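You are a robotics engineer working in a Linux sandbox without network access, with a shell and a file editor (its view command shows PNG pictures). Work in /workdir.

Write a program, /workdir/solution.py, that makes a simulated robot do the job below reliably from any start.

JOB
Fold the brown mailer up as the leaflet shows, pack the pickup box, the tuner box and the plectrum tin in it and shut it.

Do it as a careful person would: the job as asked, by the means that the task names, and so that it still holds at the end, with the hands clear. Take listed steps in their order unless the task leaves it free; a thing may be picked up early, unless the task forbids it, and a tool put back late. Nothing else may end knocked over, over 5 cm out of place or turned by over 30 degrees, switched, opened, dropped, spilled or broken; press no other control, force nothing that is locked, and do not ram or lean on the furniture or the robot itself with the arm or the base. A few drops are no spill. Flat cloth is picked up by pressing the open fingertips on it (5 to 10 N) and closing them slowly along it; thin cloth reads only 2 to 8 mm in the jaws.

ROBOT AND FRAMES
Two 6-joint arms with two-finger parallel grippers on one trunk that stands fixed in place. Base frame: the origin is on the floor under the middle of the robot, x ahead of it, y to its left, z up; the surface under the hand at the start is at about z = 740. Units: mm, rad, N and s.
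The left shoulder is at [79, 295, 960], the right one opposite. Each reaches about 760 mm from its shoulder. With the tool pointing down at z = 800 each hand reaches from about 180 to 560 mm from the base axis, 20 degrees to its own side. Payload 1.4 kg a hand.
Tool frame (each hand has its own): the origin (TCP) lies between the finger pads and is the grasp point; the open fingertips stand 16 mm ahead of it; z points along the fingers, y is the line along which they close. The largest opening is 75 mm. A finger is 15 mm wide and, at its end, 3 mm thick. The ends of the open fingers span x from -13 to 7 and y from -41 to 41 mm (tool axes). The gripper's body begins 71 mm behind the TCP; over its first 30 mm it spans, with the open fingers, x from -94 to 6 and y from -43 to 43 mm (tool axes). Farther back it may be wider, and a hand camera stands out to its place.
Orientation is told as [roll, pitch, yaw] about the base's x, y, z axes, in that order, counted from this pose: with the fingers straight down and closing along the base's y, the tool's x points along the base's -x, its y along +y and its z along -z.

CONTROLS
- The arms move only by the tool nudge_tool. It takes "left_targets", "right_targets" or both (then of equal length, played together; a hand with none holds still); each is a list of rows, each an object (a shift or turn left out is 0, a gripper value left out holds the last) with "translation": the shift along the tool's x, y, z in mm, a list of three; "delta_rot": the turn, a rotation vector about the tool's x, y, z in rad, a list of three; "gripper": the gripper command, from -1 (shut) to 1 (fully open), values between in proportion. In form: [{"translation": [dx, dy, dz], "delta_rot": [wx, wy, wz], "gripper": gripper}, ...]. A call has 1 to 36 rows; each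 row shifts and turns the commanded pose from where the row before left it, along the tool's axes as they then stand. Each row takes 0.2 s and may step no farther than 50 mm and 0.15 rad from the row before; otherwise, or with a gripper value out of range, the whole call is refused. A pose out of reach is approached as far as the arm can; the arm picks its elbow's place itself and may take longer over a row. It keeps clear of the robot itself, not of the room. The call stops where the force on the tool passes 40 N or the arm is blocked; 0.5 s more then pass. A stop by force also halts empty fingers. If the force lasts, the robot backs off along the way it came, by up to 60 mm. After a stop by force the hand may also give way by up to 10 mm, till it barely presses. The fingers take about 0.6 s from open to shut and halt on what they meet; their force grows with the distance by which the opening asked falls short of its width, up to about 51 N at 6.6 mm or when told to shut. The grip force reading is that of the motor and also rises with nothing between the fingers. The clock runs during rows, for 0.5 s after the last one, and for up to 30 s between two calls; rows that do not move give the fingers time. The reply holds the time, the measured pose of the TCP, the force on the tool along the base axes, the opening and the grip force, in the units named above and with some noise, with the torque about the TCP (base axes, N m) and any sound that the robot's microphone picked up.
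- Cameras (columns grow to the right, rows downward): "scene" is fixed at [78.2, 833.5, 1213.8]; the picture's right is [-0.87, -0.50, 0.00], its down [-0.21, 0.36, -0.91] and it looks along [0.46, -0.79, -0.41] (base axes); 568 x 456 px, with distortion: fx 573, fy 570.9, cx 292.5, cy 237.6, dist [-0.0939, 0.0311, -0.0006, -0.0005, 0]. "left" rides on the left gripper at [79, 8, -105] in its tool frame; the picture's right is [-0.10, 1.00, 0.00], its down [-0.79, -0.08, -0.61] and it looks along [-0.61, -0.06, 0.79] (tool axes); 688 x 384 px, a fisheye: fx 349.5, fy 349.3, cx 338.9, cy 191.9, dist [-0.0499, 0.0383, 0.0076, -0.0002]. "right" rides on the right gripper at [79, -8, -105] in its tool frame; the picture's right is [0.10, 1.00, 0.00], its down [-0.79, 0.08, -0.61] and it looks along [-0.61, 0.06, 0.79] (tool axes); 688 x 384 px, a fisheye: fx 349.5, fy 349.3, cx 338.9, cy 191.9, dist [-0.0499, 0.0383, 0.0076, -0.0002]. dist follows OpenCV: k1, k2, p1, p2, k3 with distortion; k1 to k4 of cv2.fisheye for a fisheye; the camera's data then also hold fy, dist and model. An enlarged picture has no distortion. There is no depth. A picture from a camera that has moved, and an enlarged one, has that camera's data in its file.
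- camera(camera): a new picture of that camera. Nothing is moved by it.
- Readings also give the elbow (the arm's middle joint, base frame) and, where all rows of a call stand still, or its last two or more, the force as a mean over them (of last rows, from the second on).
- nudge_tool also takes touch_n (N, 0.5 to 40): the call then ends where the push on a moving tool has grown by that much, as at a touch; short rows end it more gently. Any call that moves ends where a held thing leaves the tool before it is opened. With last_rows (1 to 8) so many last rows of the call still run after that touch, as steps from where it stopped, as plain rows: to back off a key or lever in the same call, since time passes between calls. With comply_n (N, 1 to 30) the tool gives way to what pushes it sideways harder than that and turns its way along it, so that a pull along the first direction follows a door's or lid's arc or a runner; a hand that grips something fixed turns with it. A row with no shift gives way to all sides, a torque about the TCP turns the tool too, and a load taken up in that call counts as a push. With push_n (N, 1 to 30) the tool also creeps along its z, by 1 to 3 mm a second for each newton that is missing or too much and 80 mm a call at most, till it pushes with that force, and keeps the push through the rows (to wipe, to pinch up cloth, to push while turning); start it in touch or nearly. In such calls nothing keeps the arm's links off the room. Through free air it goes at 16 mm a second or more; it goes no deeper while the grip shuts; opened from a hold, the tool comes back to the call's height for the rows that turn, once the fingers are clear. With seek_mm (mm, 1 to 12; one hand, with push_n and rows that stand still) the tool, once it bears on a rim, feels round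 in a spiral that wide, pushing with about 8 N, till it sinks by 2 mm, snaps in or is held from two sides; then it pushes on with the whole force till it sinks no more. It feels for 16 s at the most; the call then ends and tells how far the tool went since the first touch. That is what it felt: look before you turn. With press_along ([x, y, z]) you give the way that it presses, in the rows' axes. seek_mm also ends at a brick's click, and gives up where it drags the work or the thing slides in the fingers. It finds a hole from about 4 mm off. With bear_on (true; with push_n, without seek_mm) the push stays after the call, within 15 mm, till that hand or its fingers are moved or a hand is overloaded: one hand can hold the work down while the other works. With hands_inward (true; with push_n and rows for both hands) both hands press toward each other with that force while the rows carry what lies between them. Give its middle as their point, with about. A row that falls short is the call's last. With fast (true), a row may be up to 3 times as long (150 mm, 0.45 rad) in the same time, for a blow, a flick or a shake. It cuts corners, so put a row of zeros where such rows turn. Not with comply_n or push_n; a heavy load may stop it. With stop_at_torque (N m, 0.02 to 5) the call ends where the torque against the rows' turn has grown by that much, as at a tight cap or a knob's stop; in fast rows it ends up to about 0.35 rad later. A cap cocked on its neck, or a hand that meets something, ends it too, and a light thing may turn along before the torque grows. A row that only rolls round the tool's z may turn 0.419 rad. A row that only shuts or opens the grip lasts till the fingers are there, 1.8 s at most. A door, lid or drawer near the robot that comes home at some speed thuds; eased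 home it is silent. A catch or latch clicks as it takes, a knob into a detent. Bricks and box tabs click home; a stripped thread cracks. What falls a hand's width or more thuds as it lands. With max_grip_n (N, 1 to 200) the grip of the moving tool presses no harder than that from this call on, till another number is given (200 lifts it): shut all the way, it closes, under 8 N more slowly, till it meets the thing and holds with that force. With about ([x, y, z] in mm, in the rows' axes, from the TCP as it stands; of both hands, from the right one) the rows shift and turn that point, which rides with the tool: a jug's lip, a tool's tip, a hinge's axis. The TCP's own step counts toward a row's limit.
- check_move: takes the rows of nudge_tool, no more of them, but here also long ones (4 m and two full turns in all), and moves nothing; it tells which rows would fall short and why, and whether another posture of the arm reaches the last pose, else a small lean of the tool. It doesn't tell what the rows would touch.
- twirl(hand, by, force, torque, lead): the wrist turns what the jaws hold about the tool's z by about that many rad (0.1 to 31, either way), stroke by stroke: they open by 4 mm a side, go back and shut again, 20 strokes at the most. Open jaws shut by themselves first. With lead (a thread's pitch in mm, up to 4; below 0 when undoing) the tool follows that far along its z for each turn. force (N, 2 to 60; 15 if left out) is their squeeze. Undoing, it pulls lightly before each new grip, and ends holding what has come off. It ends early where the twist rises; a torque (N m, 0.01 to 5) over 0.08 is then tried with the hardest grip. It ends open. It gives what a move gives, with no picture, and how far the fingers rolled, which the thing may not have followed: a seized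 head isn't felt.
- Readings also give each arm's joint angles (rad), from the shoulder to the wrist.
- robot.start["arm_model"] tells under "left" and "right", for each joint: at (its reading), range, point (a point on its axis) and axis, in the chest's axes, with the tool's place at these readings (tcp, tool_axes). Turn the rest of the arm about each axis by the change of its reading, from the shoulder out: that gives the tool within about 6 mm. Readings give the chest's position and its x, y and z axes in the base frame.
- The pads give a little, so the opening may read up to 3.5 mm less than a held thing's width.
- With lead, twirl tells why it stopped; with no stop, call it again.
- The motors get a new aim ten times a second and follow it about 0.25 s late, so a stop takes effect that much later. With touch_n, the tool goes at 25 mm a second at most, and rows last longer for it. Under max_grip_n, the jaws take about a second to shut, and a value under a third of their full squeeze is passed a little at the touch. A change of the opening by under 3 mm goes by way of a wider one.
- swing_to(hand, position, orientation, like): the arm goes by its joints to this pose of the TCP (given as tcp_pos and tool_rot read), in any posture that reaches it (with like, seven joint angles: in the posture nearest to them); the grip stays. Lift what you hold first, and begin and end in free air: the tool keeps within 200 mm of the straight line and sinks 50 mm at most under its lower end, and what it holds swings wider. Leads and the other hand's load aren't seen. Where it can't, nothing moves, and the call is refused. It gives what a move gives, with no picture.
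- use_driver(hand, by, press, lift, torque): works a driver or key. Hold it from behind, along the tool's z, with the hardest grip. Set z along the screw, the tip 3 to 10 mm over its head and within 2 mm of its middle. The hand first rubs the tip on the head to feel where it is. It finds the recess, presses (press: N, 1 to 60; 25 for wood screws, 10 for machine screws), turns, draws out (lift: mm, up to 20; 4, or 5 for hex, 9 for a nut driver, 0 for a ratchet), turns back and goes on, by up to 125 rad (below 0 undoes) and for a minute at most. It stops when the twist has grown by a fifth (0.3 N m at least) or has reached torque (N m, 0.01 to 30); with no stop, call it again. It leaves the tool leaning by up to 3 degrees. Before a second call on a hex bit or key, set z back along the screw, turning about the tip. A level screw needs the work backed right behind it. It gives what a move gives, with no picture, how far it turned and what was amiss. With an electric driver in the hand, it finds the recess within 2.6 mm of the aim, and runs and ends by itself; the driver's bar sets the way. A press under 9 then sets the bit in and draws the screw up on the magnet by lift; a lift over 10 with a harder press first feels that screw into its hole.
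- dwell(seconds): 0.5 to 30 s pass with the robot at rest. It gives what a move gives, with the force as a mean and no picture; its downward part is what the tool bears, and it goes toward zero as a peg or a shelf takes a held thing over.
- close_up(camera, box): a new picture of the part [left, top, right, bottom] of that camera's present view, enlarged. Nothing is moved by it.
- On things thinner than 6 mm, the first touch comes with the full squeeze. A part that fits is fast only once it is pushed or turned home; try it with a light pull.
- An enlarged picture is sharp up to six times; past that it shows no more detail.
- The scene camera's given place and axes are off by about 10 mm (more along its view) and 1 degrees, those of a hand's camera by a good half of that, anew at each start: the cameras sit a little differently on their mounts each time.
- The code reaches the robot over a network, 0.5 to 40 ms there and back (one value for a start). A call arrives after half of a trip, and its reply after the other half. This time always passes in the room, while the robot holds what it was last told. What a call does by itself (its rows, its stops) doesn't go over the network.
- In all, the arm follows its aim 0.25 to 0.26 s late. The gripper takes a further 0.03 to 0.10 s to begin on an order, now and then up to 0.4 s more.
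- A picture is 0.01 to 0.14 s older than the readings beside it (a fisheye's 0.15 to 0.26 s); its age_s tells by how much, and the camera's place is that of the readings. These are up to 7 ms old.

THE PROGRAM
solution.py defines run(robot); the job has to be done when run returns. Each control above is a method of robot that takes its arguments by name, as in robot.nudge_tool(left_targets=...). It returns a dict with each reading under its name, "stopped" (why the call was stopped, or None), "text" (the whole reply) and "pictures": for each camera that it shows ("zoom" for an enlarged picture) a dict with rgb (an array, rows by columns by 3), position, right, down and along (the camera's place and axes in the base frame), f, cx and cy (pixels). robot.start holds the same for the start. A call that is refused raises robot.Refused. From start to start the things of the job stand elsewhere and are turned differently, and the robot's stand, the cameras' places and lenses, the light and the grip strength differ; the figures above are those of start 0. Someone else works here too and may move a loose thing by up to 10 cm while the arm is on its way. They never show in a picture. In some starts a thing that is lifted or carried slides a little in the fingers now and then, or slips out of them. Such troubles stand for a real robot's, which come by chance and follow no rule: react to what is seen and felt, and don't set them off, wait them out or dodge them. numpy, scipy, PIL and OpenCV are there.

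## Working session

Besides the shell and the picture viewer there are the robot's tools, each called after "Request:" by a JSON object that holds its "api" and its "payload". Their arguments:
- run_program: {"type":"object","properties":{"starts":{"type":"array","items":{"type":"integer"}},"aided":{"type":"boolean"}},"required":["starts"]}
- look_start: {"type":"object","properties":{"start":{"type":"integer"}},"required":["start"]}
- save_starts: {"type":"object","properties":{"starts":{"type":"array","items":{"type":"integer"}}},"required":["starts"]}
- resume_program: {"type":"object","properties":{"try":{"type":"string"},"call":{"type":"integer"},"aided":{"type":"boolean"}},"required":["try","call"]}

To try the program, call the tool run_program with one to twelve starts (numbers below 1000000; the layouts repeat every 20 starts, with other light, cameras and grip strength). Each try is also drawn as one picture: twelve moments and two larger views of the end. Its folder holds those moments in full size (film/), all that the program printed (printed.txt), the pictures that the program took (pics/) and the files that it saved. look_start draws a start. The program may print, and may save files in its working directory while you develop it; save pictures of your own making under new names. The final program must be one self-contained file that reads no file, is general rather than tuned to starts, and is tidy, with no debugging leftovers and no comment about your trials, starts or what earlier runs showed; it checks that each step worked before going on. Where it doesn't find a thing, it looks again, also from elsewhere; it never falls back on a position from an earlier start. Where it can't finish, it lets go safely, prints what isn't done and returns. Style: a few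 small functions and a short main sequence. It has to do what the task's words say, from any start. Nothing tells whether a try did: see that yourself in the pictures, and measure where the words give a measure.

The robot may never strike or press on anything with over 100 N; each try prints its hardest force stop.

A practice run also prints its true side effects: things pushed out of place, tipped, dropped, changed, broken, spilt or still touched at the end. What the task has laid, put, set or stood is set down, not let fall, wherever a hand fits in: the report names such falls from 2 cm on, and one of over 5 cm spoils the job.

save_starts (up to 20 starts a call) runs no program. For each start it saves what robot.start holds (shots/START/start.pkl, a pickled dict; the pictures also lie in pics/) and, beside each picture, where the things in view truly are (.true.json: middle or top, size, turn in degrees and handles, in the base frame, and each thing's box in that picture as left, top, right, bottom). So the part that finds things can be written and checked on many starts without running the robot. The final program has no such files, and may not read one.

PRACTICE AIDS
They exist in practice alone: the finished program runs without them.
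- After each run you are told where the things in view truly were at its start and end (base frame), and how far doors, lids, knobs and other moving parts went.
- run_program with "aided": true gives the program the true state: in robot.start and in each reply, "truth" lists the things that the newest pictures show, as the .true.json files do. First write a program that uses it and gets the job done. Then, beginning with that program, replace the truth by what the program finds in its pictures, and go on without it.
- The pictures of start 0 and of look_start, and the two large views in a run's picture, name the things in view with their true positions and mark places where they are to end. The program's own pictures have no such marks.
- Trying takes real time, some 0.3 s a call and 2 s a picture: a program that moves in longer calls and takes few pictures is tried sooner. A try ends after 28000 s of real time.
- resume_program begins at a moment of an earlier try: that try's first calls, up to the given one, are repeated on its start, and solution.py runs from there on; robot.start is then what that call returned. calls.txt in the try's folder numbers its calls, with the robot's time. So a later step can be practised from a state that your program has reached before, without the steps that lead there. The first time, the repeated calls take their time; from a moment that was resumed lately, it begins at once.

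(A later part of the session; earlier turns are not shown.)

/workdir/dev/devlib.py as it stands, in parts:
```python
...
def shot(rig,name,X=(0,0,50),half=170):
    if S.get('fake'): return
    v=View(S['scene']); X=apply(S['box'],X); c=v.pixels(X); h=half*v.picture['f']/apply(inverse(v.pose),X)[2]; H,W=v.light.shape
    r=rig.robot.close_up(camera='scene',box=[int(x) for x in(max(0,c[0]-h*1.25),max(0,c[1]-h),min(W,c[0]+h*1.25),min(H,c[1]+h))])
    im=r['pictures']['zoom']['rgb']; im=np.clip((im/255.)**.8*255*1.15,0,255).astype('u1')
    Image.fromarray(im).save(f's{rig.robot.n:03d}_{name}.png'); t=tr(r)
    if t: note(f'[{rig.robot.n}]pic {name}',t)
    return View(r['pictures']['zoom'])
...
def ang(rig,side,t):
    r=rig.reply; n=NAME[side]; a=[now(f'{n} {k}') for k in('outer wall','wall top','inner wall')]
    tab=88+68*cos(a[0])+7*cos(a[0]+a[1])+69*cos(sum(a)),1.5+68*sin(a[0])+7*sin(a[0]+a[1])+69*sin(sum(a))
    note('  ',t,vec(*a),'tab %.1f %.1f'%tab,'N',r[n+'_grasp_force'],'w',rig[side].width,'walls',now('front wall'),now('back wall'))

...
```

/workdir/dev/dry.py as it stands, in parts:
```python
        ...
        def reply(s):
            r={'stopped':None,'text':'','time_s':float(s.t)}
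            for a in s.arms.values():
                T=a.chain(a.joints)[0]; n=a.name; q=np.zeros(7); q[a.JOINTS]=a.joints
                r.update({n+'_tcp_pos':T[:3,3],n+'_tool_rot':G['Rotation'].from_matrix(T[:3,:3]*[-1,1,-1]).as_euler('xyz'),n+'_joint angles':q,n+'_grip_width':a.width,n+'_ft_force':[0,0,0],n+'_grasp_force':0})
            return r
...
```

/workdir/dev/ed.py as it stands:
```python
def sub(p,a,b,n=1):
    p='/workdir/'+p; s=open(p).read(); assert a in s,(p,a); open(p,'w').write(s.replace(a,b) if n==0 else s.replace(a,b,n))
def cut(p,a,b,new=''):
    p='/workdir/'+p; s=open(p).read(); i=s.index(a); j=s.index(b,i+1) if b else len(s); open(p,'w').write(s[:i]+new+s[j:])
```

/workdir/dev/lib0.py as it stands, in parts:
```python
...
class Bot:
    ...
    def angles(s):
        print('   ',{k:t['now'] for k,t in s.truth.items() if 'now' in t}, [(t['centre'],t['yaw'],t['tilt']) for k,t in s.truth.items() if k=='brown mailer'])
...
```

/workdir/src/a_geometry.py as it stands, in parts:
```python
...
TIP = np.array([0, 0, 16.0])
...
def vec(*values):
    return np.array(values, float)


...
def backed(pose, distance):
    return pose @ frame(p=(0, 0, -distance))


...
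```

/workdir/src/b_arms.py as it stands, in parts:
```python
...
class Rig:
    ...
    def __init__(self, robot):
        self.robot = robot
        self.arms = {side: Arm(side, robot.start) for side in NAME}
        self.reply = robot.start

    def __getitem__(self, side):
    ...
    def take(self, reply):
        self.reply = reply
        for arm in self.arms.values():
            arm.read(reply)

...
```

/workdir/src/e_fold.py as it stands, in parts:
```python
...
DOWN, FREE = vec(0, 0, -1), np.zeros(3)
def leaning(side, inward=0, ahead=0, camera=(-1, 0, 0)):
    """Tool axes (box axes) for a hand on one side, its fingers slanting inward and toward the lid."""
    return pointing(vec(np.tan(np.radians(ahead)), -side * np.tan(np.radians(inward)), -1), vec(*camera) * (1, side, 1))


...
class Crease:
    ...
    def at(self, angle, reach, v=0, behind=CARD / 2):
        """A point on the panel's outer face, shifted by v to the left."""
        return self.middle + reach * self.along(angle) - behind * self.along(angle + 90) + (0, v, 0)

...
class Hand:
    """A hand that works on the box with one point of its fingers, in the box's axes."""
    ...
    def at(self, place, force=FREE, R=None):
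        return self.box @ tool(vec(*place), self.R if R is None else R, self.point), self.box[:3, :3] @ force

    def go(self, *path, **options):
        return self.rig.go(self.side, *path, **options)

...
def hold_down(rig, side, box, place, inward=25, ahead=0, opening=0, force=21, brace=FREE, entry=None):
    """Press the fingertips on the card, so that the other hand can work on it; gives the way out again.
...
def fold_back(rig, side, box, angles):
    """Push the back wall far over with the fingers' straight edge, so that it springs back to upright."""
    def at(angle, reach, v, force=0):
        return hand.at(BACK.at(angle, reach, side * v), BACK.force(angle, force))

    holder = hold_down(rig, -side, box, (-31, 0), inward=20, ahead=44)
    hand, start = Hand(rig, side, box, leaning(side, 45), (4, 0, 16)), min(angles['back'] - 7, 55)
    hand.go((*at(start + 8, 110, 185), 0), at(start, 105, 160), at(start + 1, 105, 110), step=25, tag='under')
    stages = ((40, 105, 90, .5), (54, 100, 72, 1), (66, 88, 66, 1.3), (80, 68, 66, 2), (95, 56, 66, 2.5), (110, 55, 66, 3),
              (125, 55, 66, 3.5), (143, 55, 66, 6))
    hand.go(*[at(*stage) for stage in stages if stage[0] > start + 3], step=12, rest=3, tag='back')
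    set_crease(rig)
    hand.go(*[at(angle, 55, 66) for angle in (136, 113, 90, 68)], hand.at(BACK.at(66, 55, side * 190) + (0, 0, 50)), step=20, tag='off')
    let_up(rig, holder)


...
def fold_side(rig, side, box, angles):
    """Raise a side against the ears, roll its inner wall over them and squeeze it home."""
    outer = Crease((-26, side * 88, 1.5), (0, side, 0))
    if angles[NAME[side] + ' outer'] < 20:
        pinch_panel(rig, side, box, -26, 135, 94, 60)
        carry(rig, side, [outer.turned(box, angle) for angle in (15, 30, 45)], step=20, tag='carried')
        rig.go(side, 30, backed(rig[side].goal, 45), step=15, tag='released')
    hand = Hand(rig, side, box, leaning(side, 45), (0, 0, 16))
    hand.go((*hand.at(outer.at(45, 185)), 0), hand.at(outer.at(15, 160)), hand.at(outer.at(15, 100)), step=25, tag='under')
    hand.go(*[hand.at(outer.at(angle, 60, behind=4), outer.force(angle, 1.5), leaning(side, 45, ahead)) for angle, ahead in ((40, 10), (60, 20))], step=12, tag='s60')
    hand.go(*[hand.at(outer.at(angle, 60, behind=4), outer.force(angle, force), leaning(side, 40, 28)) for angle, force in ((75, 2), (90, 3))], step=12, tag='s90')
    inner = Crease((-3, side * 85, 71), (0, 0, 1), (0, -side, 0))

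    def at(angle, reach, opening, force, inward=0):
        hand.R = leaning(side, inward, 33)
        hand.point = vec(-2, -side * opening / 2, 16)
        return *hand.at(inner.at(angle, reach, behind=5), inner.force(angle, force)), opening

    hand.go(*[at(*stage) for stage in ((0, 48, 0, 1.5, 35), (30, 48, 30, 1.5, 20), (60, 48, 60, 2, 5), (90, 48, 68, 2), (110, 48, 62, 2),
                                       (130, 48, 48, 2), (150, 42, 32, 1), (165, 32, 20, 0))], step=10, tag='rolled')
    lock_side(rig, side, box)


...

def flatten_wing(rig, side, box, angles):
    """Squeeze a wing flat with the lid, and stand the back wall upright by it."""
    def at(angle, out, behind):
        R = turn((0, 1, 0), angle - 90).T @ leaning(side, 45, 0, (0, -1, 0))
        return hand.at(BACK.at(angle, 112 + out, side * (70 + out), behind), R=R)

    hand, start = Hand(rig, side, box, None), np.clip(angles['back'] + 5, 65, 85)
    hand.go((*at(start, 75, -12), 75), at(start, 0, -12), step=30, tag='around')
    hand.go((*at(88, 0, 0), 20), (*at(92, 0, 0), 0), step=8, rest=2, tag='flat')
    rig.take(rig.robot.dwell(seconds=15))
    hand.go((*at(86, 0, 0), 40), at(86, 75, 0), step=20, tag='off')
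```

```bash
cd /workdir && cat src/y_main.py dev/devlib.py dev/e27.py dev/mk.sh dev/br.sh dev/ed.py dev/dry.py; cat /tmp/t8.py
```

```text
# ---------------------------------------------------------------- the job

def draw_back(rig):
    """Let go and take both hands out of the work, along their fingers."""
    for side, arm in rig.arms.items():
        arm.relax()
        for way in (arm.width + 14 * (arm.width > 1), backed(arm.goal, 35), frame(p=(0, 0, 30)) @ backed(arm.goal, 80)):
            try:
                rig.go(side, way, step=15)
            except Failed:
                continue


def attempt(rig, bench, job, step, done):
    """Take a step till a look shows that it has worked."""
    for count in range(S.get('tries', 4)):
        note('==', job, count, rig.reply['time_s']); S['job'] = job; mark(rig, bench)
        try:
            step()
        except Failed as trouble:
            note('TROUBLE', str(trouble)[:150]); shot(rig, 'trouble', (0, 0, 70), 190)
            draw_back(rig)
        bench.look(rig)
        if done(bench.angles):
            return
    raise Failed(job)


def in_the_way(rig, bench):
    """The things that lie where the work will be, the worst first, and the map of that."""
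    spare = keep_out(bench, pry_side(rig, bench.box))
    margins = {name: bench.room.at(footprint(name, T), spare).min() for name, T in bench.things.items()}
    return sorted((name for name in margins if margins[name] < 3), key=margins.get), spare


def make_room(rig, bench):
    names, spare = in_the_way(rig, bench)
    for name in names:
        put_aside(rig, bench, pick(rig, bench, name, 0), spare)


def drag(rig, bench, side, target):
    """Slide the mailer to a place by the panel that a hand holds."""
    for _ in range(3):
        bench.look(rig, -side)
        if np.less(gap(bench.box, target), (9, .06)).all():
            return
        carry(rig, side, [blend(bench.box, target, share) @ inverse(bench.box) for share in (.25, .5, .75, 1)], step=12, tag='dragged')
        bench.box = target


def restation(rig, bench):
    """Bring a mailer that has strayed back to its station, by its raised lid."""
    if np.greater(gap(bench.box, bench.station), (22, .17)).any():
        side = LEFT if bench.angles['left wing'] < bench.angles['right wing'] else RIGHT
        hold_lid(rig, side, bench.box)
        drag(rig, bench, side, bench.station)
        rig.go(side, 44, backed(rig[side].goal, 105), step=25)
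        bench.look(rig)


def raise_back(rig, bench):
    side = pry_side(rig, bench.box)
    if bench.angles['back'] < 18:
        pinch_wing(rig, side, bench.box)
        drag(rig, bench, side, flat_station(bench))
        start_walls(rig, side, bench.box)
        drag(rig, bench, side, bench.station)
        rig.go(side, 24, backed(rig[side].goal, 55), step=15)
        bench.look(rig)
    fold_back(rig, side, bench.box, bench.angles)


def raise_front(rig, bench):
    restation(rig, bench)
    fold_front(rig, RIGHT, bench.box)


def turn_ears(rig, bench, side):
    restation(rig, bench)
    holder = hold_open(rig, -side, bench.box)
    bench.look(rig, side)
    for name, wall in (('front', FRONT), ('back', BACK)):
        if bench.angles[f'{NAME[side]} {name} ear'] < 72:
            fold_ear(rig, side, bench.box, wall, bench.angles[name])
    stand_by(rig, side, bench.box)
    let_up(rig, holder)


def raise_side(rig, bench, side):
    restation(rig, bench)
    holder = hold_wall(rig, -side, bench.box, bench.angles)
    bench.look(rig, side)
    if bench.angles[NAME[side] + ' wing'] > 11 or bench.angles['back'] < 79:
        flatten_wing(rig, side, bench.box, bench.angles)
        bench.look(rig, side)
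    fold_side(rig, side, bench.box, bench.angles)
    stand_by(rig, side, bench.box)
    let_up(rig, holder)


def pack(rig, bench, name):
    restation(rig, bench)
    hold = pick(rig, bench, name, 20)
    if not hold.packs:
        put_aside(rig, bench, hold, keep_out(bench))
        hold = pick(rig, bench, name, 100)
    if hold.packs and put_in(rig, bench, hold, CARD + sum(size[2] for key, size in THINGS.items() if key not in bench.things)):
        del bench.things[name]


def fold_wings(rig, bench):
    fresh = max(bench.angles['left wing'], bench.angles['right wing']) < 25
    if fresh:
        restation(rig, bench)
        hold_lid(rig, LEFT, bench.box)
        bench.look(rig, RIGHT)
    fold_wing(rig, RIGHT, bench.box, bench.angles)
    if fresh:
        rig.go(LEFT, 40, backed(rig[LEFT].goal, 95), step=25, free=True)
    bench.look(rig, LEFT)
    fold_wing(rig, LEFT, bench.box, bench.angles)
    set_crease(rig)
    leave_wings(rig, bench.box)


def shut(rig, bench):
    holder = hold_rim(rig, LEFT, bench.box)
    bench.look(rig, RIGHT)
    if bench.angles['flap'] < 20:
        crease_flap(rig, RIGHT, bench.box)
        bench.look(rig, RIGHT)
    shut_lid(rig, RIGHT, bench.box)
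    let_up(rig, holder)
    rig.go(RIGHT, bench.box @ tool(vec(-60, -60, 225), leaning(RIGHT, 35, 10, (0, 1, 0))))


def steps(rig, bench):
    """The job's steps: what each is, how it is taken and how to tell that it has worked."""
    yield 'making room', lambda: make_room(rig, bench), lambda a: not in_the_way(rig, bench)[0]
    yield 'the back wall', lambda: raise_back(rig, bench), lambda a: a['back'] > 72
    yield 'the front wall', lambda: raise_front(rig, bench), lambda a: a['front'] > 72
    for side, name in NAME.items():
        yield f'the {name} ears', lambda: turn_ears(rig, bench, side), lambda a: min(a[name + ' front ear'], a[name + ' back ear']) >= 72
    for side, name in reversed(NAME.items()):
        yield f'the {name} side', lambda: raise_side(rig, bench, side), lambda a: a[name + ' outer'] > 80 and a[name + ' inner'] > 70
    for thing in THINGS:
        yield f'packing the {thing}', lambda: pack(rig, bench, thing), lambda a: thing not in bench.things
    yield "the lid's wings", lambda: fold_wings(rig, bench), lambda a: min(a['left wing'], a['right wing']) > 88
    yield 'shutting the lid', lambda: shut(rig, bench), lambda a: a['back'] + a['lid'] > 170
# ---------------------------------------------------------------- DEV
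import pickle, builtins, os
from PIL import Image
np.set_printoptions(precision=1,suppress=True,linewidth=200)
_LOG=open('log.txt','w')
def note(*a): builtins.print(*[f'{x:.1f}' if isinstance(x,float) else x for x in a],file=_LOG,flush=True)
QUIET=[0]; TR={}; S={}; FAR=[]
def far(*a): FAR.append(a)
def short(k): return ''.join(w[0] for w in k.split())
def tr(r):
    T={t['name'].replace('brown mailer ',''):t for t in r.get('truth',[])}; TR.update(T)
    out=[]
    for k,t in T.items():
        if 'now' in t and abs(t['now']-S.get(('ang',k),0))>1.5: S['ang',k]=t['now']; out.append(f"{short(k)}={t['now']:.0f}")
        if k in('brown mailer','pickup box','tuner box','plectrum tin'):
            s=f"{short(k)}@{t['centre'][0]:.0f},{t['centre'][1]:.0f},{t['centre'][2]:.0f},{t['yaw']+90:.0f},{t['tilt']}"
            if s!=S.get(('pos',k)): S['pos',k]=s; out.append(s)
    return ' '.join(out)
class Spy:
    def __init__(s,robot): s._r=robot; s.start=robot.start; s.Refused=robot.Refused; s.n=0
    def __getattr__(s,k):
        def f(**kw):
            r=s.last=getattr(s._r,k)(**kw); s.n+=1
            if r.get('stopped') and 'left the tool' in r['stopped']: note(f'   [{s.n}] left the tool')
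            return r
        return f
_move=Rig.move
def move(s,paths,tag='',**k):
    err=None
    try: ok=_move(s,paths,**k)
    except Failed as e: ok=False; err=e
    r=s.reply; f=lambda a:','.join(f'{x:.0f}' for x in a); B=S.get('box',np.eye(4))
    t=tr(r); snd=[l for l in r['text'].split('\n') if 'sound' in l or 'heard' in l]
    if tag or (t and not QUIET[0]) or not ok or snd:
        note(f'[{s.robot.n}]{tag}',*[f"{NAME[h][0]}:{f(apply(inverse(B)@s[h].pose,TIP))} e{f(B[:3,:3].T@(s[h].pose-s[h].goal)[:3,3])} F{f(B[:3,:3].T@s[h].force)} w{s[h].width:.0f}" for h in (NAME if S.get('both') else paths)],*snd,t)
    if FAR: note('   FAR',len(FAR),*max(FAR,key=lambda a:a[2])); FAR.clear()
    if not ok: note('   STOP',r['stopped'],[l for l in r['text'].split('\n') if not l.startswith(('left_','right_','chest','time_s')) and 'joints allow' not in l])
    if err: raise err
    return ok
Rig.move=move
def begin(robot,run=None,call=None):
    rig=S['rig']=Rig(Spy(robot)); S['hist']={}
    if run:
        H=pickle.load(open(f'/workdir/runs/{run}/hist.pkl','rb')); n=max(k for k in H if k<=call); h=H[n]
        for sd,a in rig.arms.items(): v=h['arms'][sd]; a.errors,a.aim,a.opening,a.sent,a.push=v if len(v)>3 else (*v,v[1],np.zeros(3)); a.sent=np.r_[a.sent[:6],a.opening]
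        S.update(h['S']); TR.update(h['TR']); rig.robot.n=call; S['hist']={k:v for k,v in H.items() if k<=n}; note('resumed',n)
    else:
        S['scene']=robot.start['pictures']['scene']; tr(robot.start)
        S['box']=calibrate(rig); t=TR.get('brown mailer')
        if t: S['W']=S['box']@inverse(on_table(*t['centre'][:2],t['yaw']+90))
        rig.go(LEFT,75,tag='calibrated')
    S['strict']=1
    return rig
def truebox():
    S.setdefault('W',S['box']@inverse(on_table(350,23,2)))
    t=TR['brown mailer']; S['box']=S['W']@on_table(*t['centre'][:2],t['yaw']+90); return S['box']
def shot(rig,name,X=(0,0,50),half=170):
    if S.get('fake'): return
    v=View(S['scene']); X=apply(S['box'],X); c=v.pixels(X); h=half*v.picture['f']/apply(inverse(v.pose),X)[2]; H,W=v.light.shape
    r=rig.robot.close_up(camera='scene',box=[int(x) for x in(max(0,c[0]-h*1.25),max(0,c[1]-h),min(W,c[0]+h*1.25),min(H,c[1]+h))])
    im=r['pictures']['zoom']['rgb']; im=np.clip((im/255.)**.8*255*1.15,0,255).astype('u1')
    Image.fromarray(im).save(f's{rig.robot.n:03d}_{name}.png'); t=tr(r)
    if t: note(f'[{rig.robot.n}]pic {name}',t)
    return View(r['pictures']['zoom'])
def hand(rig,side,name):
    if S.get('fake'): return
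    v=rig.look(side); Image.fromarray(v.picture['rgb']).save(f's{rig.robot.n:03d}_{name}.png'); t=tr(rig.robot.last)
    if t: note(f'[{rig.robot.n}]pic {name}',t)
    return v
def now(name):
    t=TR.get(name); return t['now'] if t else np.nan
def peek(rig,side):
    if not S.get('fake'): rig.look(side); tr(rig.robot.last)
def tipshot(rig,side,name,c=None,half=22):
    if S.get('fake'): return
    if c is None:
        v=rig.look(side); c=v.pixels(apply(rig[side].pose,S['tip']))
    r=rig.robot.close_up(camera=NAME[side],box=[int(x) for x in(c[0]-half*1.8,c[1]-half,c[0]+half*1.8,c[1]+half)]); tr(r)
    Image.fromarray(r['pictures']['zoom']['rgb']).save(f's{rig.robot.n:03d}_{name}.png'); return c
def canreach(rig,side,T):
    """ask the controller about a straight move from the present aim"""
    a=rig[side]; q,miss=a.joints_for(T)
    if miss>2: return f'ik{miss:.0f}'
    step=inverse(a.chain(a.sent[:6])[0])@a.chain(q)[0]
    t=rig.robot.check_move(**{NAME[side]+'_targets':[{'translation':step[:3,3].tolist(),'delta_rot':rotvec(step[:3,:3]).tolist()}]})['text']
    import re
    m=re.search(r'row \d+: ([^\n;.]*)',t)
    return m.group(1)[-28:] if m else 'ok'

def guarded(f):
    def run(robot):
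        try: f(robot)
        except Failed as e: note('FAILED',str(e)[:80]); shot(S.pop('rig'),'failed',(0,0,70),190)
    return run

def ang(rig,side,t):
    r=rig.reply; n=NAME[side]; a=[now(f'{n} {k}') for k in('outer wall','wall top','inner wall')]
    tab=88+68*cos(a[0])+7*cos(a[0]+a[1])+69*cos(sum(a)),1.5+68*sin(a[0])+7*sin(a[0]+a[1])+69*sin(sum(a))
    note('  ',t,vec(*a),'tab %.1f %.1f'%tab,'N',r[n+'_grasp_force'],'w',rig[side].width,'walls',now('front wall'),now('back wall'))

def pack_view(v):
    return dict(picture=v.picture,pose=v.pose,side=v.arm.side if v.arm else 0)

LONG={'front':'front wall','back':'back wall','lid':'lid','flap':'tuck flap',**{f'{n} {a}':f'{n} {b}' for n in('left','right') for a,b in(('front ear','front ear'),('back ear','back ear'),('outer','outer wall'),('top','wall top'),('inner','inner wall'),('wing','lid wing'))}}
def truthing(name):
    tr(S['rig'].robot.last); t=TR.get(name)
    return '' if not t else 'true '+str(flat_place(S['W']@on_table(*t['centre'][:2],t['yaw'])))+f" z{t['centre'][2]} t{t['tilt']}"
_look=Rig.look
def look(s,side):
    v=_look(s,side); v.n=s.robot.n; v.t=tr(s.robot.last); v.seen=[t['name'].replace('brown mailer ','') for t in s.robot.last.get('truth',[])]
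    if v.t: note(f'[{v.n}]pic',v.t)
    return v
Rig.look=look
LOOKS=[]
def true_mailer(): return truebox(),{k:now(v) for k,v in LONG.items()}
def record(rig,views,box,angles,out):
    LOOKS.append(dict(job=S.get('job'),prior=(box,dict(angles)),out=out,true=true_mailer() if TR else None,TR=dict(TR),W=S.get('W'),hands={h:(a.pose,a.width) for h,a in rig.arms.items()},card={h:a.card for h,a in rig.arms.items()},
        views=[dict(n=v.n,side=v.arm.side,pose=v.pose,seen=v.seen,picture={**v.picture,'rgb':cv2.imencode('.png',v.picture['rgb'])[1]}) for v in views]))
    with open('looks.pkl','ab') as f: pickle.dump(LOOKS.pop(),f)
_sight=globals().get('sight_mailer')
def sight_mailer(rig,views,box,angles):
    out=true_mailer() if S.get('aid') else _sight(rig,views,box,angles)
    record(rig,views,box,angles,out); S['box']=out[0]
    note(f'[{rig.robot.n}]look',flat_place(out[0]),*[f'{short(k)}={v:.0f}' for k,v in out[1].items() if abs(v)>2]); return out
def mark(rig,bench):
    S['marks']={**S.get('marks',{}),rig.robot.n:S['job']}; note('   mark',rig.robot.n)
    pickle.dump(dict(bench=bench.__dict__|{'room':bench.room.room},card={h:a.card for h,a in rig.arms.items()},arms={h:(a.errors,a.aim,a.opening,a.sent,a.push) for h,a in rig.arms.items()},S={k:v for k,v in S.items() if k not in('hist','rig')},TR=dict(TR)),open(f'mark{rig.robot.n}.pkl','wb'))
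def restore(robot,run,call):
    rig=S['rig']=Rig(Spy(robot)); S['hist']={}; M=pickle.load(open(f'/workdir/runs/{run}/mark{call}.pkl','rb')); S.update(M['S']); TR.update(M['TR']); rig.robot.n=call
    for h,a in rig.arms.items(): a.errors,a.aim,a.opening,a.sent,a.push=M['arms'][h]; a.card=M['card'][h]
    b=Bench.__new__(Bench); b.__dict__.update(M['bench']); b.room=Room.__new__(Room); b.room.room=M['bench']['room']
    return rig,b
def job(robot,aid=1,run=None,call=None,until=None,tries=2):
    if run: rig,bench=restore(robot,run,call); skip=S['job']
    else:
        rig=begin(robot); S['strict']=0; bench=Bench(rig,S['box']); skip=None; note('lane',bench.lane)
        for n,T in bench.things.items(): note('   thing',n,flat_place(T),truthing(n))
    S['aid']=aid; S['tries']=tries; S['strict']=0
    try:
        for st in steps(rig,bench):
            if st[0]==until: S['job']=until; mark(rig,bench); break
            if skip and st[0]!=skip: continue
            skip=None; attempt(rig,bench,*st)
        note('DONE',rig.reply['time_s'])
    except Failed as e: note('FAILED',str(e)[:80],rig.reply['time_s'])
    shot(rig,'end',(0,0,70),190)
def run(robot): job(robot,1)
#!/bin/bash
cd /workdir; cat src/[a-y]_*.py dev/devlib.py dev/$1.py > solution.py; python3 -m py_compile solution.py
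#!/bin/bash
# br.sh run : brief of all starts
cd /workdir; for d in $(ls -dv runs/$1_start*); do echo "${d#runs/}: $(grep -E '^==|TROUBLE|FAILED|DONE' $d/log.txt | sed -E 's/^== (the )?//; s/ 0 [0-9.]+$//; s/ ([1-3]) [0-9.]+$/ #\1/' | cut -c1-${W:-110} | paste -sd'|')"; done
def sub(p,a,b,n=1):
    p='/workdir/'+p; s=open(p).read(); assert a in s,(p,a); open(p,'w').write(s.replace(a,b) if n==0 else s.replace(a,b,n))
def cut(p,a,b,new=''):
    p='/workdir/'+p; s=open(p).read(); i=s.index(a); j=s.index(b,i+1) if b else len(s); open(p,'w').write(s[:i]+new+s[j:])
"""dry.py [starts]: whole job with perfect arms and scripted outcomes; prints reach misses"""
import sys,pickle,os,numpy as np,glob
d='/tmp/fk'+''.join(sys.argv[1:2]); os.makedirs(d,exist_ok=True); os.chdir(d)
def one(n):
    G={}; exec(compile(open('/workdir/solution.py').read(),'solution.py','exec'),G); S=G['S']; S['fake']=1
    st=pickle.load(open(f"/workdir/shots/{n}/start.pkl",'rb')); D=pickle.load(open(f'/workdir/runs/073_start{n}/views.pkl','rb'))
    class Fake:
        Refused=ValueError
        def __init__(s): s.arms={sd:G['Arm'](sd,st) for sd in(1,-1)}; s.t=0; s.start={**st,**s.reply()}
        def reply(s):
            r={'stopped':None,'text':'','time_s':float(s.t)}
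            for a in s.arms.values():
                T=a.chain(a.joints)[0]; n=a.name; q=np.zeros(7); q[a.JOINTS]=a.joints
                r.update({n+'_tcp_pos':T[:3,3],n+'_tool_rot':G['Rotation'].from_matrix(T[:3,:3]*[-1,1,-1]).as_euler('xyz'),n+'_joint angles':q,n+'_grip_width':a.width,n+'_ft_force':[0,0,0],n+'_grasp_force':0})
            return r
        def dwell(s,seconds): s.t+=seconds; return s.reply()
        def nudge_tool(s,**k):
            for a in s.arms.values():
                for row in k.get(a.name+'_targets',[]):
                    t,w=np.array(row['translation']),np.array(row.get('delta_rot',[0,0,0]))
                    assert np.linalg.norm(t)<=50 and np.linalg.norm(w)<=.15,row
                    a.joints=a.solve(a.chain(a.joints)[0]@G['offset'](np.r_[t,w]),a.joints)[0]
                    if "gripper" in row: a.width=max(2,(row["gripper"]+1)*37.5)
            s.t+=.5+.2*max(len(v) for q,v in k.items() if 'targets' in q); return s.reply()
    rig=S['rig']=G['Rig'](G['Spy'](Fake()))
    for h in(1,-1): rig[h].errors=D['errors'][h]; rig[h].card=(0,0)
    C=pickle.load(open('/workdir/dev/benches.pkl','rb'))[n]; B=G['Bench']; b=B.__new__(B); b.things=C['things']; b.box=S['box']=D['box']; b.angles=dict.fromkeys(G['PANELS'],0)
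    b.room=G['Room'].__new__(G['Room']); b.room.room=C['room']; b.lane=b.room.lane(); b.station=G['on_table'](G['WORK_X'],b.lane,0)
    A=dict(b.angles); N=G['NAME']; LV={}
    def wrap(f,g):
        o=G[f]
        def w(*a,**k): r=o(*a,**k); A.update(g(*a)); return r
        G[f]=w
    wrap('start_walls',lambda *a:{'back':38,'front':13,'left wing':24,'right wing':24}); wrap('fold_back',lambda *a:{'back':83}); wrap('fold_front',lambda *a:{'front':83})
    wrap('fold_ear',lambda r,s,bx,w,*a:{f"{N[s]} {'front' if w is G['FRONT'] else 'back'} ear":82,'front':66,'back':66}); wrap('flatten_wing',lambda r,s,*a:{N[s]+' wing':9,'back':85})
    wrap('fold_side',lambda r,s,*a:{N[s]+' outer':90,N[s]+' inner':90,N[s]+' top':88}); wrap('fold_wing',lambda r,s,*a:{N[s]+' wing':100}); wrap('crease_flap',lambda *a:{'flap':42,'lid':20}); wrap('shut_lid',lambda *a:{'lid':93,'flap':88})
    G['sight_mailer']=lambda rig,v,box,ang:(S.__setitem__('box',box),(box,dict(A)))[1]; G['Rig'].look=lambda s,side:None; G['truthing']=lambda n:''; G['mark']=lambda *a:0
    G['sight_thing']=lambda v,name,level=0:(1.,b.box if level else b.things[name]); G['Grasp'].is_kept=lambda *a:True
    try:
        for s in G['steps'](rig,b): G['attempt'](rig,b,*s)
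    finally:
        L=open('log.txt').read().split('\n'); out=[]; job=''
        for i,l in enumerate(L):
            if l.startswith('=='): job=l[3:20]
            if l.startswith('['): tag=l.split()[0].split(']')[1]
            if 'FAR' in l:
                import re; m=float(re.search(r'\] ([\d.]+) \[',l)[1])
                if m>4: out.append(f"{job.rsplit(' ',2)[0]}/{tag if L[i-1][0]=='[' else '?'}:{l.split()[2][0]}{m:.0f}")
            if 'TROUBLE' in l: out.append(l[:50])
        print(n,'lane',b.lane,'t',round(rig.reply['time_s']),'calls',rig.robot.n,'; '.join(out),flush=True)
for n in map(int,sys.argv[1:] or '0 1 2 3 5 7 9 11 12 13 14 17'.split()): one(n)
from pics import *
import time
class A: pass
bad=[]; t0=time.time(); E=[]
for p,n,T,dist in pickle.load(open('/workdir/dev/thingset.pkl','rb')):
    v=View(p['picture']); v.pose=p['pose']; v.arm=A(); v.arm.card=p['card']
    s,F=sight_thing(v,n); e=min(np.multiply(gap(spun(F,h),T),(1,57.3)).tolist() for h in(0,180)) if s else (99,99)
    if s: e=(gap(F,T)[0],min(gap(spun(F,h),T)[1] for h in(0,180))*57.3)
    E.append((s,*e))
    if s<.55 or e[0]>10 or e[1]>8:
        c=v.pixels(apply(T,(0,0,9))).astype(int); im=v.picture['rgb'].copy(); m=coloured(v,n)[0]; im[m-cv2.erode(m,np.ones((3,3)))>0]=(0,255,0)
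        if s: cv2.polylines(im,[cv2.convexHull(v.pixels(apply(F,corners(THINGS[n]))).astype('i4'))],True,(255,0,255))
        im=np.pad(im,((90,90),(90,90),(0,0)))[c[1]:c[1]+180,c[0]:c[0]+180].copy(); cv2.putText(im,f"{p['name']} {s:.2f}",(1,10),0,.4,(255,255,255)); bad.append(im)
E=np.array(E); print(len(E),'bad',len(bad),'false',((E[:,0]>=.55)&((E[:,1]>10)|(E[:,2]>8))).sum(),'median',np.median(E,0),'t',(time.time()-t0)/len(E))
bad=bad[:30]+[bad[0]*0]*(-len(bad[:30])%10); Image.fromarray(np.vstack([np.hstack(bad[k:k+10]) for k in range(0,len(bad),10)])).save('/tmp/g.png')
```

```bash
cd /workdir && for s in 0 10 8 16; do echo "--- $s"; awk '/== the right side 0/,/== the (right side 1|left side)/' runs/074_start$s/log.txt | grep -vE 'pic|mark|FAR' | cut -c1-200 | tail -22; done
```

```text
--- 0
[315]s60 r:-24,-120,53 e2,2,1 F3,-1,-2 w0 row=58 bw=82
[316]s90 r:-25,-89,63 e1,3,1 F-1,-4,-2 w0 row=90 rbe=91
[317]rolled r:-2,-80,43 e3,2,3 F2,1,-0 w18 rwt=80 riw=86 rfe=95 rbe=93
[318]top r:-5,-82,50 e-0,2,-4 F2,2,-2 w16 bm@385,21,743,0,1 rwt=75 riw=93 rfe=89 rbe=89
[319]squeeze r:-5,-85,51 e-0,-0,-3 F1,0,-0 w8 rwt=67 riw=113
   squeezed [ 90.1  67.3 112.6] tab 81.4 3.2 N 33.7 w 8.5 walls 91.1 81.1
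[320]x r:-5,-84,50 e-0,1,-3 F-0,-6,2 w11 bm@385,21,742,0,1 rwt=78 riw=102
   lean-12 [ 90.4  78.2 102.1] tab 81.5 1.9 N 51.1 w 11.2 walls 90.7 81.2
[321]x r:-5,-84,54 e-0,2,-0 F-1,-5,2 w13 heard: click bm@385,21,744,0,2 rwt=81 riw=100
   lean-18 [90.4 80.6 99.8] tab 81.6 1.6 N 51.1 w 13.4 walls 90.7 81.4
[322]x r:-5,-84,55 e0,2,1 F-3,-8,3 w15 bm@386,21,744,0,2 low=2
   lean-24 [90.4 81.3 99.1] tab 81.6 1.5 N 51.4 w 15.3 walls 90.7 81.5
[323] r:-3,-83,60 e2,4,5 F-1,-2,2 w29 bm@386,21,742,0,0 low=1
   open [90.  79.6 99.7] tab 80.3 1.8 N 0.1 w 29.3 walls 90.2 81.7
[325]pressed r:-8,-82,75 e0,1,4 F-1,0,12 w0 bm@386,21,741,0,0
   pressed [89.7 79.9 99.4] tab 80.3 1.8 N 39.6 w 0.0 walls 90.1 81.8
[326]off r:-18,-85,109 e2,-0,-1 F0,-0,-1 w0 bm@386,21,742,0,0
   off [89.7 79.9 99.4] tab 80.3 1.8 N 38.9 w 0.0 walls 90.1 81.8
[328] l:-50,39,47 e1,-2,3 F0,-1,1 w2 bm@385,21,742,0,0
[329] l:-54,41,45 e0,-1,1 F0,0,-0 w36 bm@385,21,741,0,0
[333]look [381.9  17.3  -0.4] f=90 b=82 lfe=95 lbe=86 rfe=90 rbe=90 ro=90 rt=80 ri=99 rw=10
== the left side 0 775.3
--- 10
[229]s90 r:-27,-92,63 e-1,-0,1 F1,-2,0 w0 row=90 rbe=92
[230]rolled r:-3,-81,43 e1,1,3 F1,2,1 w21 bm@387,7,741,1,0 riw=134 rwt=22 rfe=91 rbe=90
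[231]top r:-7,-84,45 e-2,1,-9 F2,1,-5 w17 bm@386,6,742,0,1 riw=131 rwt=32
[232]squeeze r:-7,-87,45 e-3,-2,-9 F2,1,-6 w9 riw=124 rwt=55
   squeezed [ 90.5  54.8 123.6] tab 80.3 4.5 N 29.8 w 8.6 walls 89.8 83.8
[233]x r:-7,-86,49 e-1,-1,-4 F-0,-5,0 w11 bm@387,7,745,0,2 rwt=60 riw=120
   lean-12 [ 90.4  59.6 120. ] tab 81.5 4.0 N 35.6 w 10.7 walls 89.9 83.9
[234]x r:-5,-84,55 e-0,1,1 F-1,-7,4 w12 bm@387,7,747,1,4 low=4
   lean-18 [ 90.4  60.2 119.4] tab 81.4 3.9 N 50.6 w 12.3 walls 89.9 83.9
[235]x r:-5,-85,57 e0,1,3 F-3,-8,5 w15 bm@388,7,748,1,4
   lean-24 [ 90.4  60.6 119.1] tab 81.5 3.9 N 50.0 w 15.2 walls 89.9 83.9
[236] r:-3,-82,61 e2,4,7 F-1,-1,2 w30 bm@387,7,742,0,0 rwt=42 riw=105 row=88 rfe=89 low=1
   open [ 87.6  41.5 104.9] tab 45.9 19.1 N 0.3 w 30.1 walls 89.5 83.8
[237] r:-8,-85,94 e-0,-0,-1 F0,1,-0 w0 riw=73 rwt=33 row=52 rbe=87
[238]pressed r:-8,-81,75 e-0,2,4 F0,1,12 w0 bm@387,7,741,0,0 riw=84 rwt=35 rbe=90
   pressed [50.9 34.8 83.8] tab 63.6 73.8 N 39.0 w 0.0 walls 89.4 83.8
[239]off r:-22,-84,109 e-2,0,-1 F-1,-0,-0 w0 bm@387,7,742,0,0 riw=73 rwt=33 rbe=87
   off [51.  33.  73.1] tab 68.0 88.2 N 38.9 w 0.0 walls 89.4 83.7
[241] l:-51,40,46 e1,1,2 F-2,-0,2 w3 bm@387,6,742,0,0
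[242] l:-54,40,45 e1,1,1 F1,-1,-2 w36 bm@387,6,741,0,0 fw=82
[246]look [381.7  11.2   1. ] f=82 b=83 lfe=94 lbe=86 rfe=89 rbe=87 ro=51 rt=33 ri=73 rw=12
== the right side 1 640.8
--- 8
--- 16
[221]s60 r:-27,-122,51 e-1,-1,-1 F1,-0,-0 w0 row=58
[222]s90 r:-29,-91,63 e-3,1,1 F3,-3,-2 w0 row=90 rbe=91 bw=78
[223]rolled r:-5,-81,40 e-0,0,-0 F-0,1,0 w20 rfe=91 riw=103 rwt=60
[224]top r:-6,-82,50 e-2,2,-4 F1,2,1 w16 bm@387,59,742,1,1 rwt=51 riw=113
[225]squeeze r:-6,-86,50 e-2,-1,-4 F1,1,1 w8 bm@387,59,742,0,1 rwt=57 riw=122
   squeezed [ 90.4  56.8 122.1] tab 80.8 4.3 N 28.7 w 8.3 walls 89.4 78.5
[226]x r:-7,-86,51 e-2,-0,-3 F0,-4,2 w11 bm@387,59,742,0,0 rwt=60 riw=120
   lean-12 [ 90.4  60.  119.6] tab 81.4 4.0 N 53.4 w 10.8 walls 89.4 78.6
[227]x r:-7,-85,55 e-2,1,1 F-4,-8,3 w12 bm@387,59,744,1,2 low=2
   lean-18 [ 90.4  60.7 118.9] tab 81.4 3.9 N 53.5 w 12.5 walls 89.4 78.6
[228]x r:-7,-85,56 e-1,1,2 F-2,-7,4 w14 
   lean-24 [ 90.4  61.  118.7] tab 81.5 3.8 N 53.5 w 14.5 walls 89.4 78.7
[229] r:-6,-80,60 e-1,6,6 F-1,-2,0 w30 bm@387,59,742,1,0 rwt=46 riw=101 row=88 rbe=89 low=1
   open [ 88.3  46.1 101. ] tab 45.9 17.7 N 0.3 w 29.8 walls 88.9 78.7
[230] r:-11,-85,94 e-3,-1,-1 F-1,0,-0 w0 riw=72 rwt=34 row=42 rbe=82
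[231]pressed r:-10,-80,77 e-2,3,5 F-0,-0,12 w0 bm@387,59,741,1,0 riw=84 rwt=37 rbe=85 row=40
   pressed [40.1 37.  83.7] tab 76.4 74.8 N 41.9 w 0.0 walls 88.8 78.4
[232]off r:-22,-88,107 e-2,-3,-3 F1,-0,-1 w0 bm@387,59,742,1,0 riw=69 rwt=34 rbe=82
   off [40.1 33.6 69.3] tab 86.9 93.5 N 41.8 w 0.0 walls 88.9 78.4
[235] l:-54,40,46 e2,-0,2 F1,-0,-0 w36 bm@387,59,741,1,0 fw=81
[239]look [387.4  57.1   0.5] f=81 b=78 lfe=95 lbe=86 rfe=90 rbe=82 ro=40 rt=34 ri=69 rw=11
== the right side 1 614.2
```

```bash
cd /workdir && dev/py - <<'E'
from ed import *
cut('src/e_fold.py',"    hand.go(*[at(*stage) for stage in ((0, 48, 0, 1.5, 35)","def flatten_wing",'''    hand.go(*[at(*stage) for stage in ((0, 15, 0, 1.5, 35), (0, 15, 0, 6, 35), (35, 17, 0, 5.5, 35))], step=6, tag='broken')
    hand.go(*[at(*stage) for stage in ((70, 22, 0, 4, 20), (95, 26, 0, 4, 10))], step=8, rest=3, tag='top90')
    hand.go(*[at(*stage) for stage in ((95, 48, 68, 2), (110, 48, 62, 2), (130, 48, 48, 2), (150, 42, 32, 1), (165, 32, 20, 0))], step=10, tag='rolled')
    lock_side(rig, side, box)


def lock_side(rig, side, box):
    """Squeeze the double wall near its top and rock the hand, which drags the inner wall down till its tab clicks."""
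    hand, top, clicks = Hand(rig, side, box, leaning(side, 0, 33), (0, 0, 10)), vec(-8, side * 84.5, 59), rig.clicks
    hand.go((*hand.at(top), 16), step=6, tag='top')
    hand.go(5, rest=2, tag='squeeze'); ang(rig, side, 'squeezed')
    for lean in (-12, -18, -24):
        if rig.clicks == clicks:
            hand.go(hand.at(top, 2 * DOWN, leaning(side, lean, 33)), step=4, tag='x'); ang(rig, side, f'lean{lean}')
    hand.go((*hand.at(top), 11), step=6); ang(rig, side, 'loose')
    hand.R, hand.point = leaning(side, 0, 46), TIP
    hand.go(hand.at((28, side * 84.5, 30)), 9, step=8, tag='low'); ang(rig, side, 'low')
    hand.go(hand.at((28, side * 84.5, 15)), step=4, tag='body'); ang(rig, side, 'body')
    for force in (10, 20):
        hand.go(force * DOWN, step=4, tag='body'); ang(rig, side, 'body')
    shot(rig, 'body', (0, side * 60, 60), 120)
    hand.go(FREE, 30, step=10); ang(rig, side, 'open')
    hand.go(backed(rig[side].goal, 85), step=15, tag='off'); ang(rig, side, 'off')


''')
sub('src/b_arms.py',"        self.reply = robot.start\n","        self.reply, self.clicks = robot.start, 0\n")
sub('src/b_arms.py',"        self.reply = reply\n","        self.reply = reply\n        self.clicks += 'click' in reply['text']\n")
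sub('src/y_main.py',"bench.angles['back'] < 79:","bench.angles['back'] < 83:")
sub('src/y_main.py',"rig.go(side, 24, backed(rig[side].goal, 55), step=15)","rig.go(side, 56, backed(rig[side].goal, 55), step=15)")
sub('src/e_fold.py',"holder = hold_down(rig, -side, box, (-31, 0), inward=20, ahead=44)","holder = hold_down(rig, -side, box, (-31, 0), inward=20, ahead=min(44, 44 - (381 - box[0, 3]) / 3), force=18)")
sub('src/e_fold.py',"(125, 55, 66, 3.5), (143, 55, 66, 6))","(125, 55, 66, 3.5), (152, 55, 66, 8))")
E
echo "def run(robot): job(robot,1,'074_start10',206)" > dev/e28.py; dev/mk.sh e28; python3 dev/dry.py 0; grep -c click runs/074_start10/log.txt; grep -h -i "click" runs/074_start0/calls.txt | head -3; ls runs/074_start10/mark*
```

```text
0 lane 20 t 840 calls 295 shutting the/c126:r12
0
runs/074_start10/mark144.pkl
runs/074_start10/mark168.pkl
runs/074_start10/mark187.pkl
runs/074_start10/mark206.pkl
runs/074_start10/mark246.pkl
runs/074_start10/mark42.pkl
runs/074_start10/mark91.pkl
```

Request:
{"api": "resume_program", "payload": {"try": "074_start10", "call": 206, "aided": true}}

```text
start 10: the simulator could not run this start; take another
```

```bash
cd /workdir; ls -dt runs/* | head -5; ls runs/075* 2>/dev/null | head; sed -n '204,208p' runs/074_start10/calls.txt | cut -c1-200; for s in 0 16 6 18; do ls runs/074_start$s/mark* | tr '\n' ' '; echo; done
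```

```text
runs/075_start10
runs/074_start0
runs/074_start19
runs/074_start16
runs/074_start10
log.txt
looks.pkl
mark206.pkl
mark251.pkl
mark297.pkl
pics
printed.txt
s242_body.png
s288_body.png
solution.py
204 542.1 s nudge_tool
205 542.1 s camera
206 542.2 s camera
207 546.1 s nudge_tool
208 547.8 s nudge_tool
runs/074_start0/mark144.pkl runs/074_start0/mark178.pkl runs/074_start0/mark231.pkl runs/074_start0/mark255.pkl runs/074_start0/mark274.pkl runs/074_start0/mark293.pkl runs/074_start0/mark333.pkl runs/074_start0/mark367.pkl runs/074_start0/mark42.pkl 
runs/074_start16/mark134.pkl runs/074_start16/mark161.pkl runs/074_start16/mark180.pkl runs/074_start16/mark199.pkl runs/074_start16/mark239.pkl runs/074_start16/mark48.pkl runs/074_start16/mark81.pkl 
runs/074_start6/mark119.pkl runs/074_start6/mark143.pkl runs/074_start6/mark162.pkl runs/074_start6/mark181.pkl runs/074_start6/mark221.pkl runs/074_start6/mark48.pkl runs/074_start6/mark66.pkl 
runs/074_start18/mark119.pkl runs/074_start18/mark143.pkl runs/074_start18/mark162.pkl runs/074_start18/mark181.pkl runs/074_start18/mark222.pkl runs/074_start18/mark48.pkl runs/074_start18/mark66.pkl 
```

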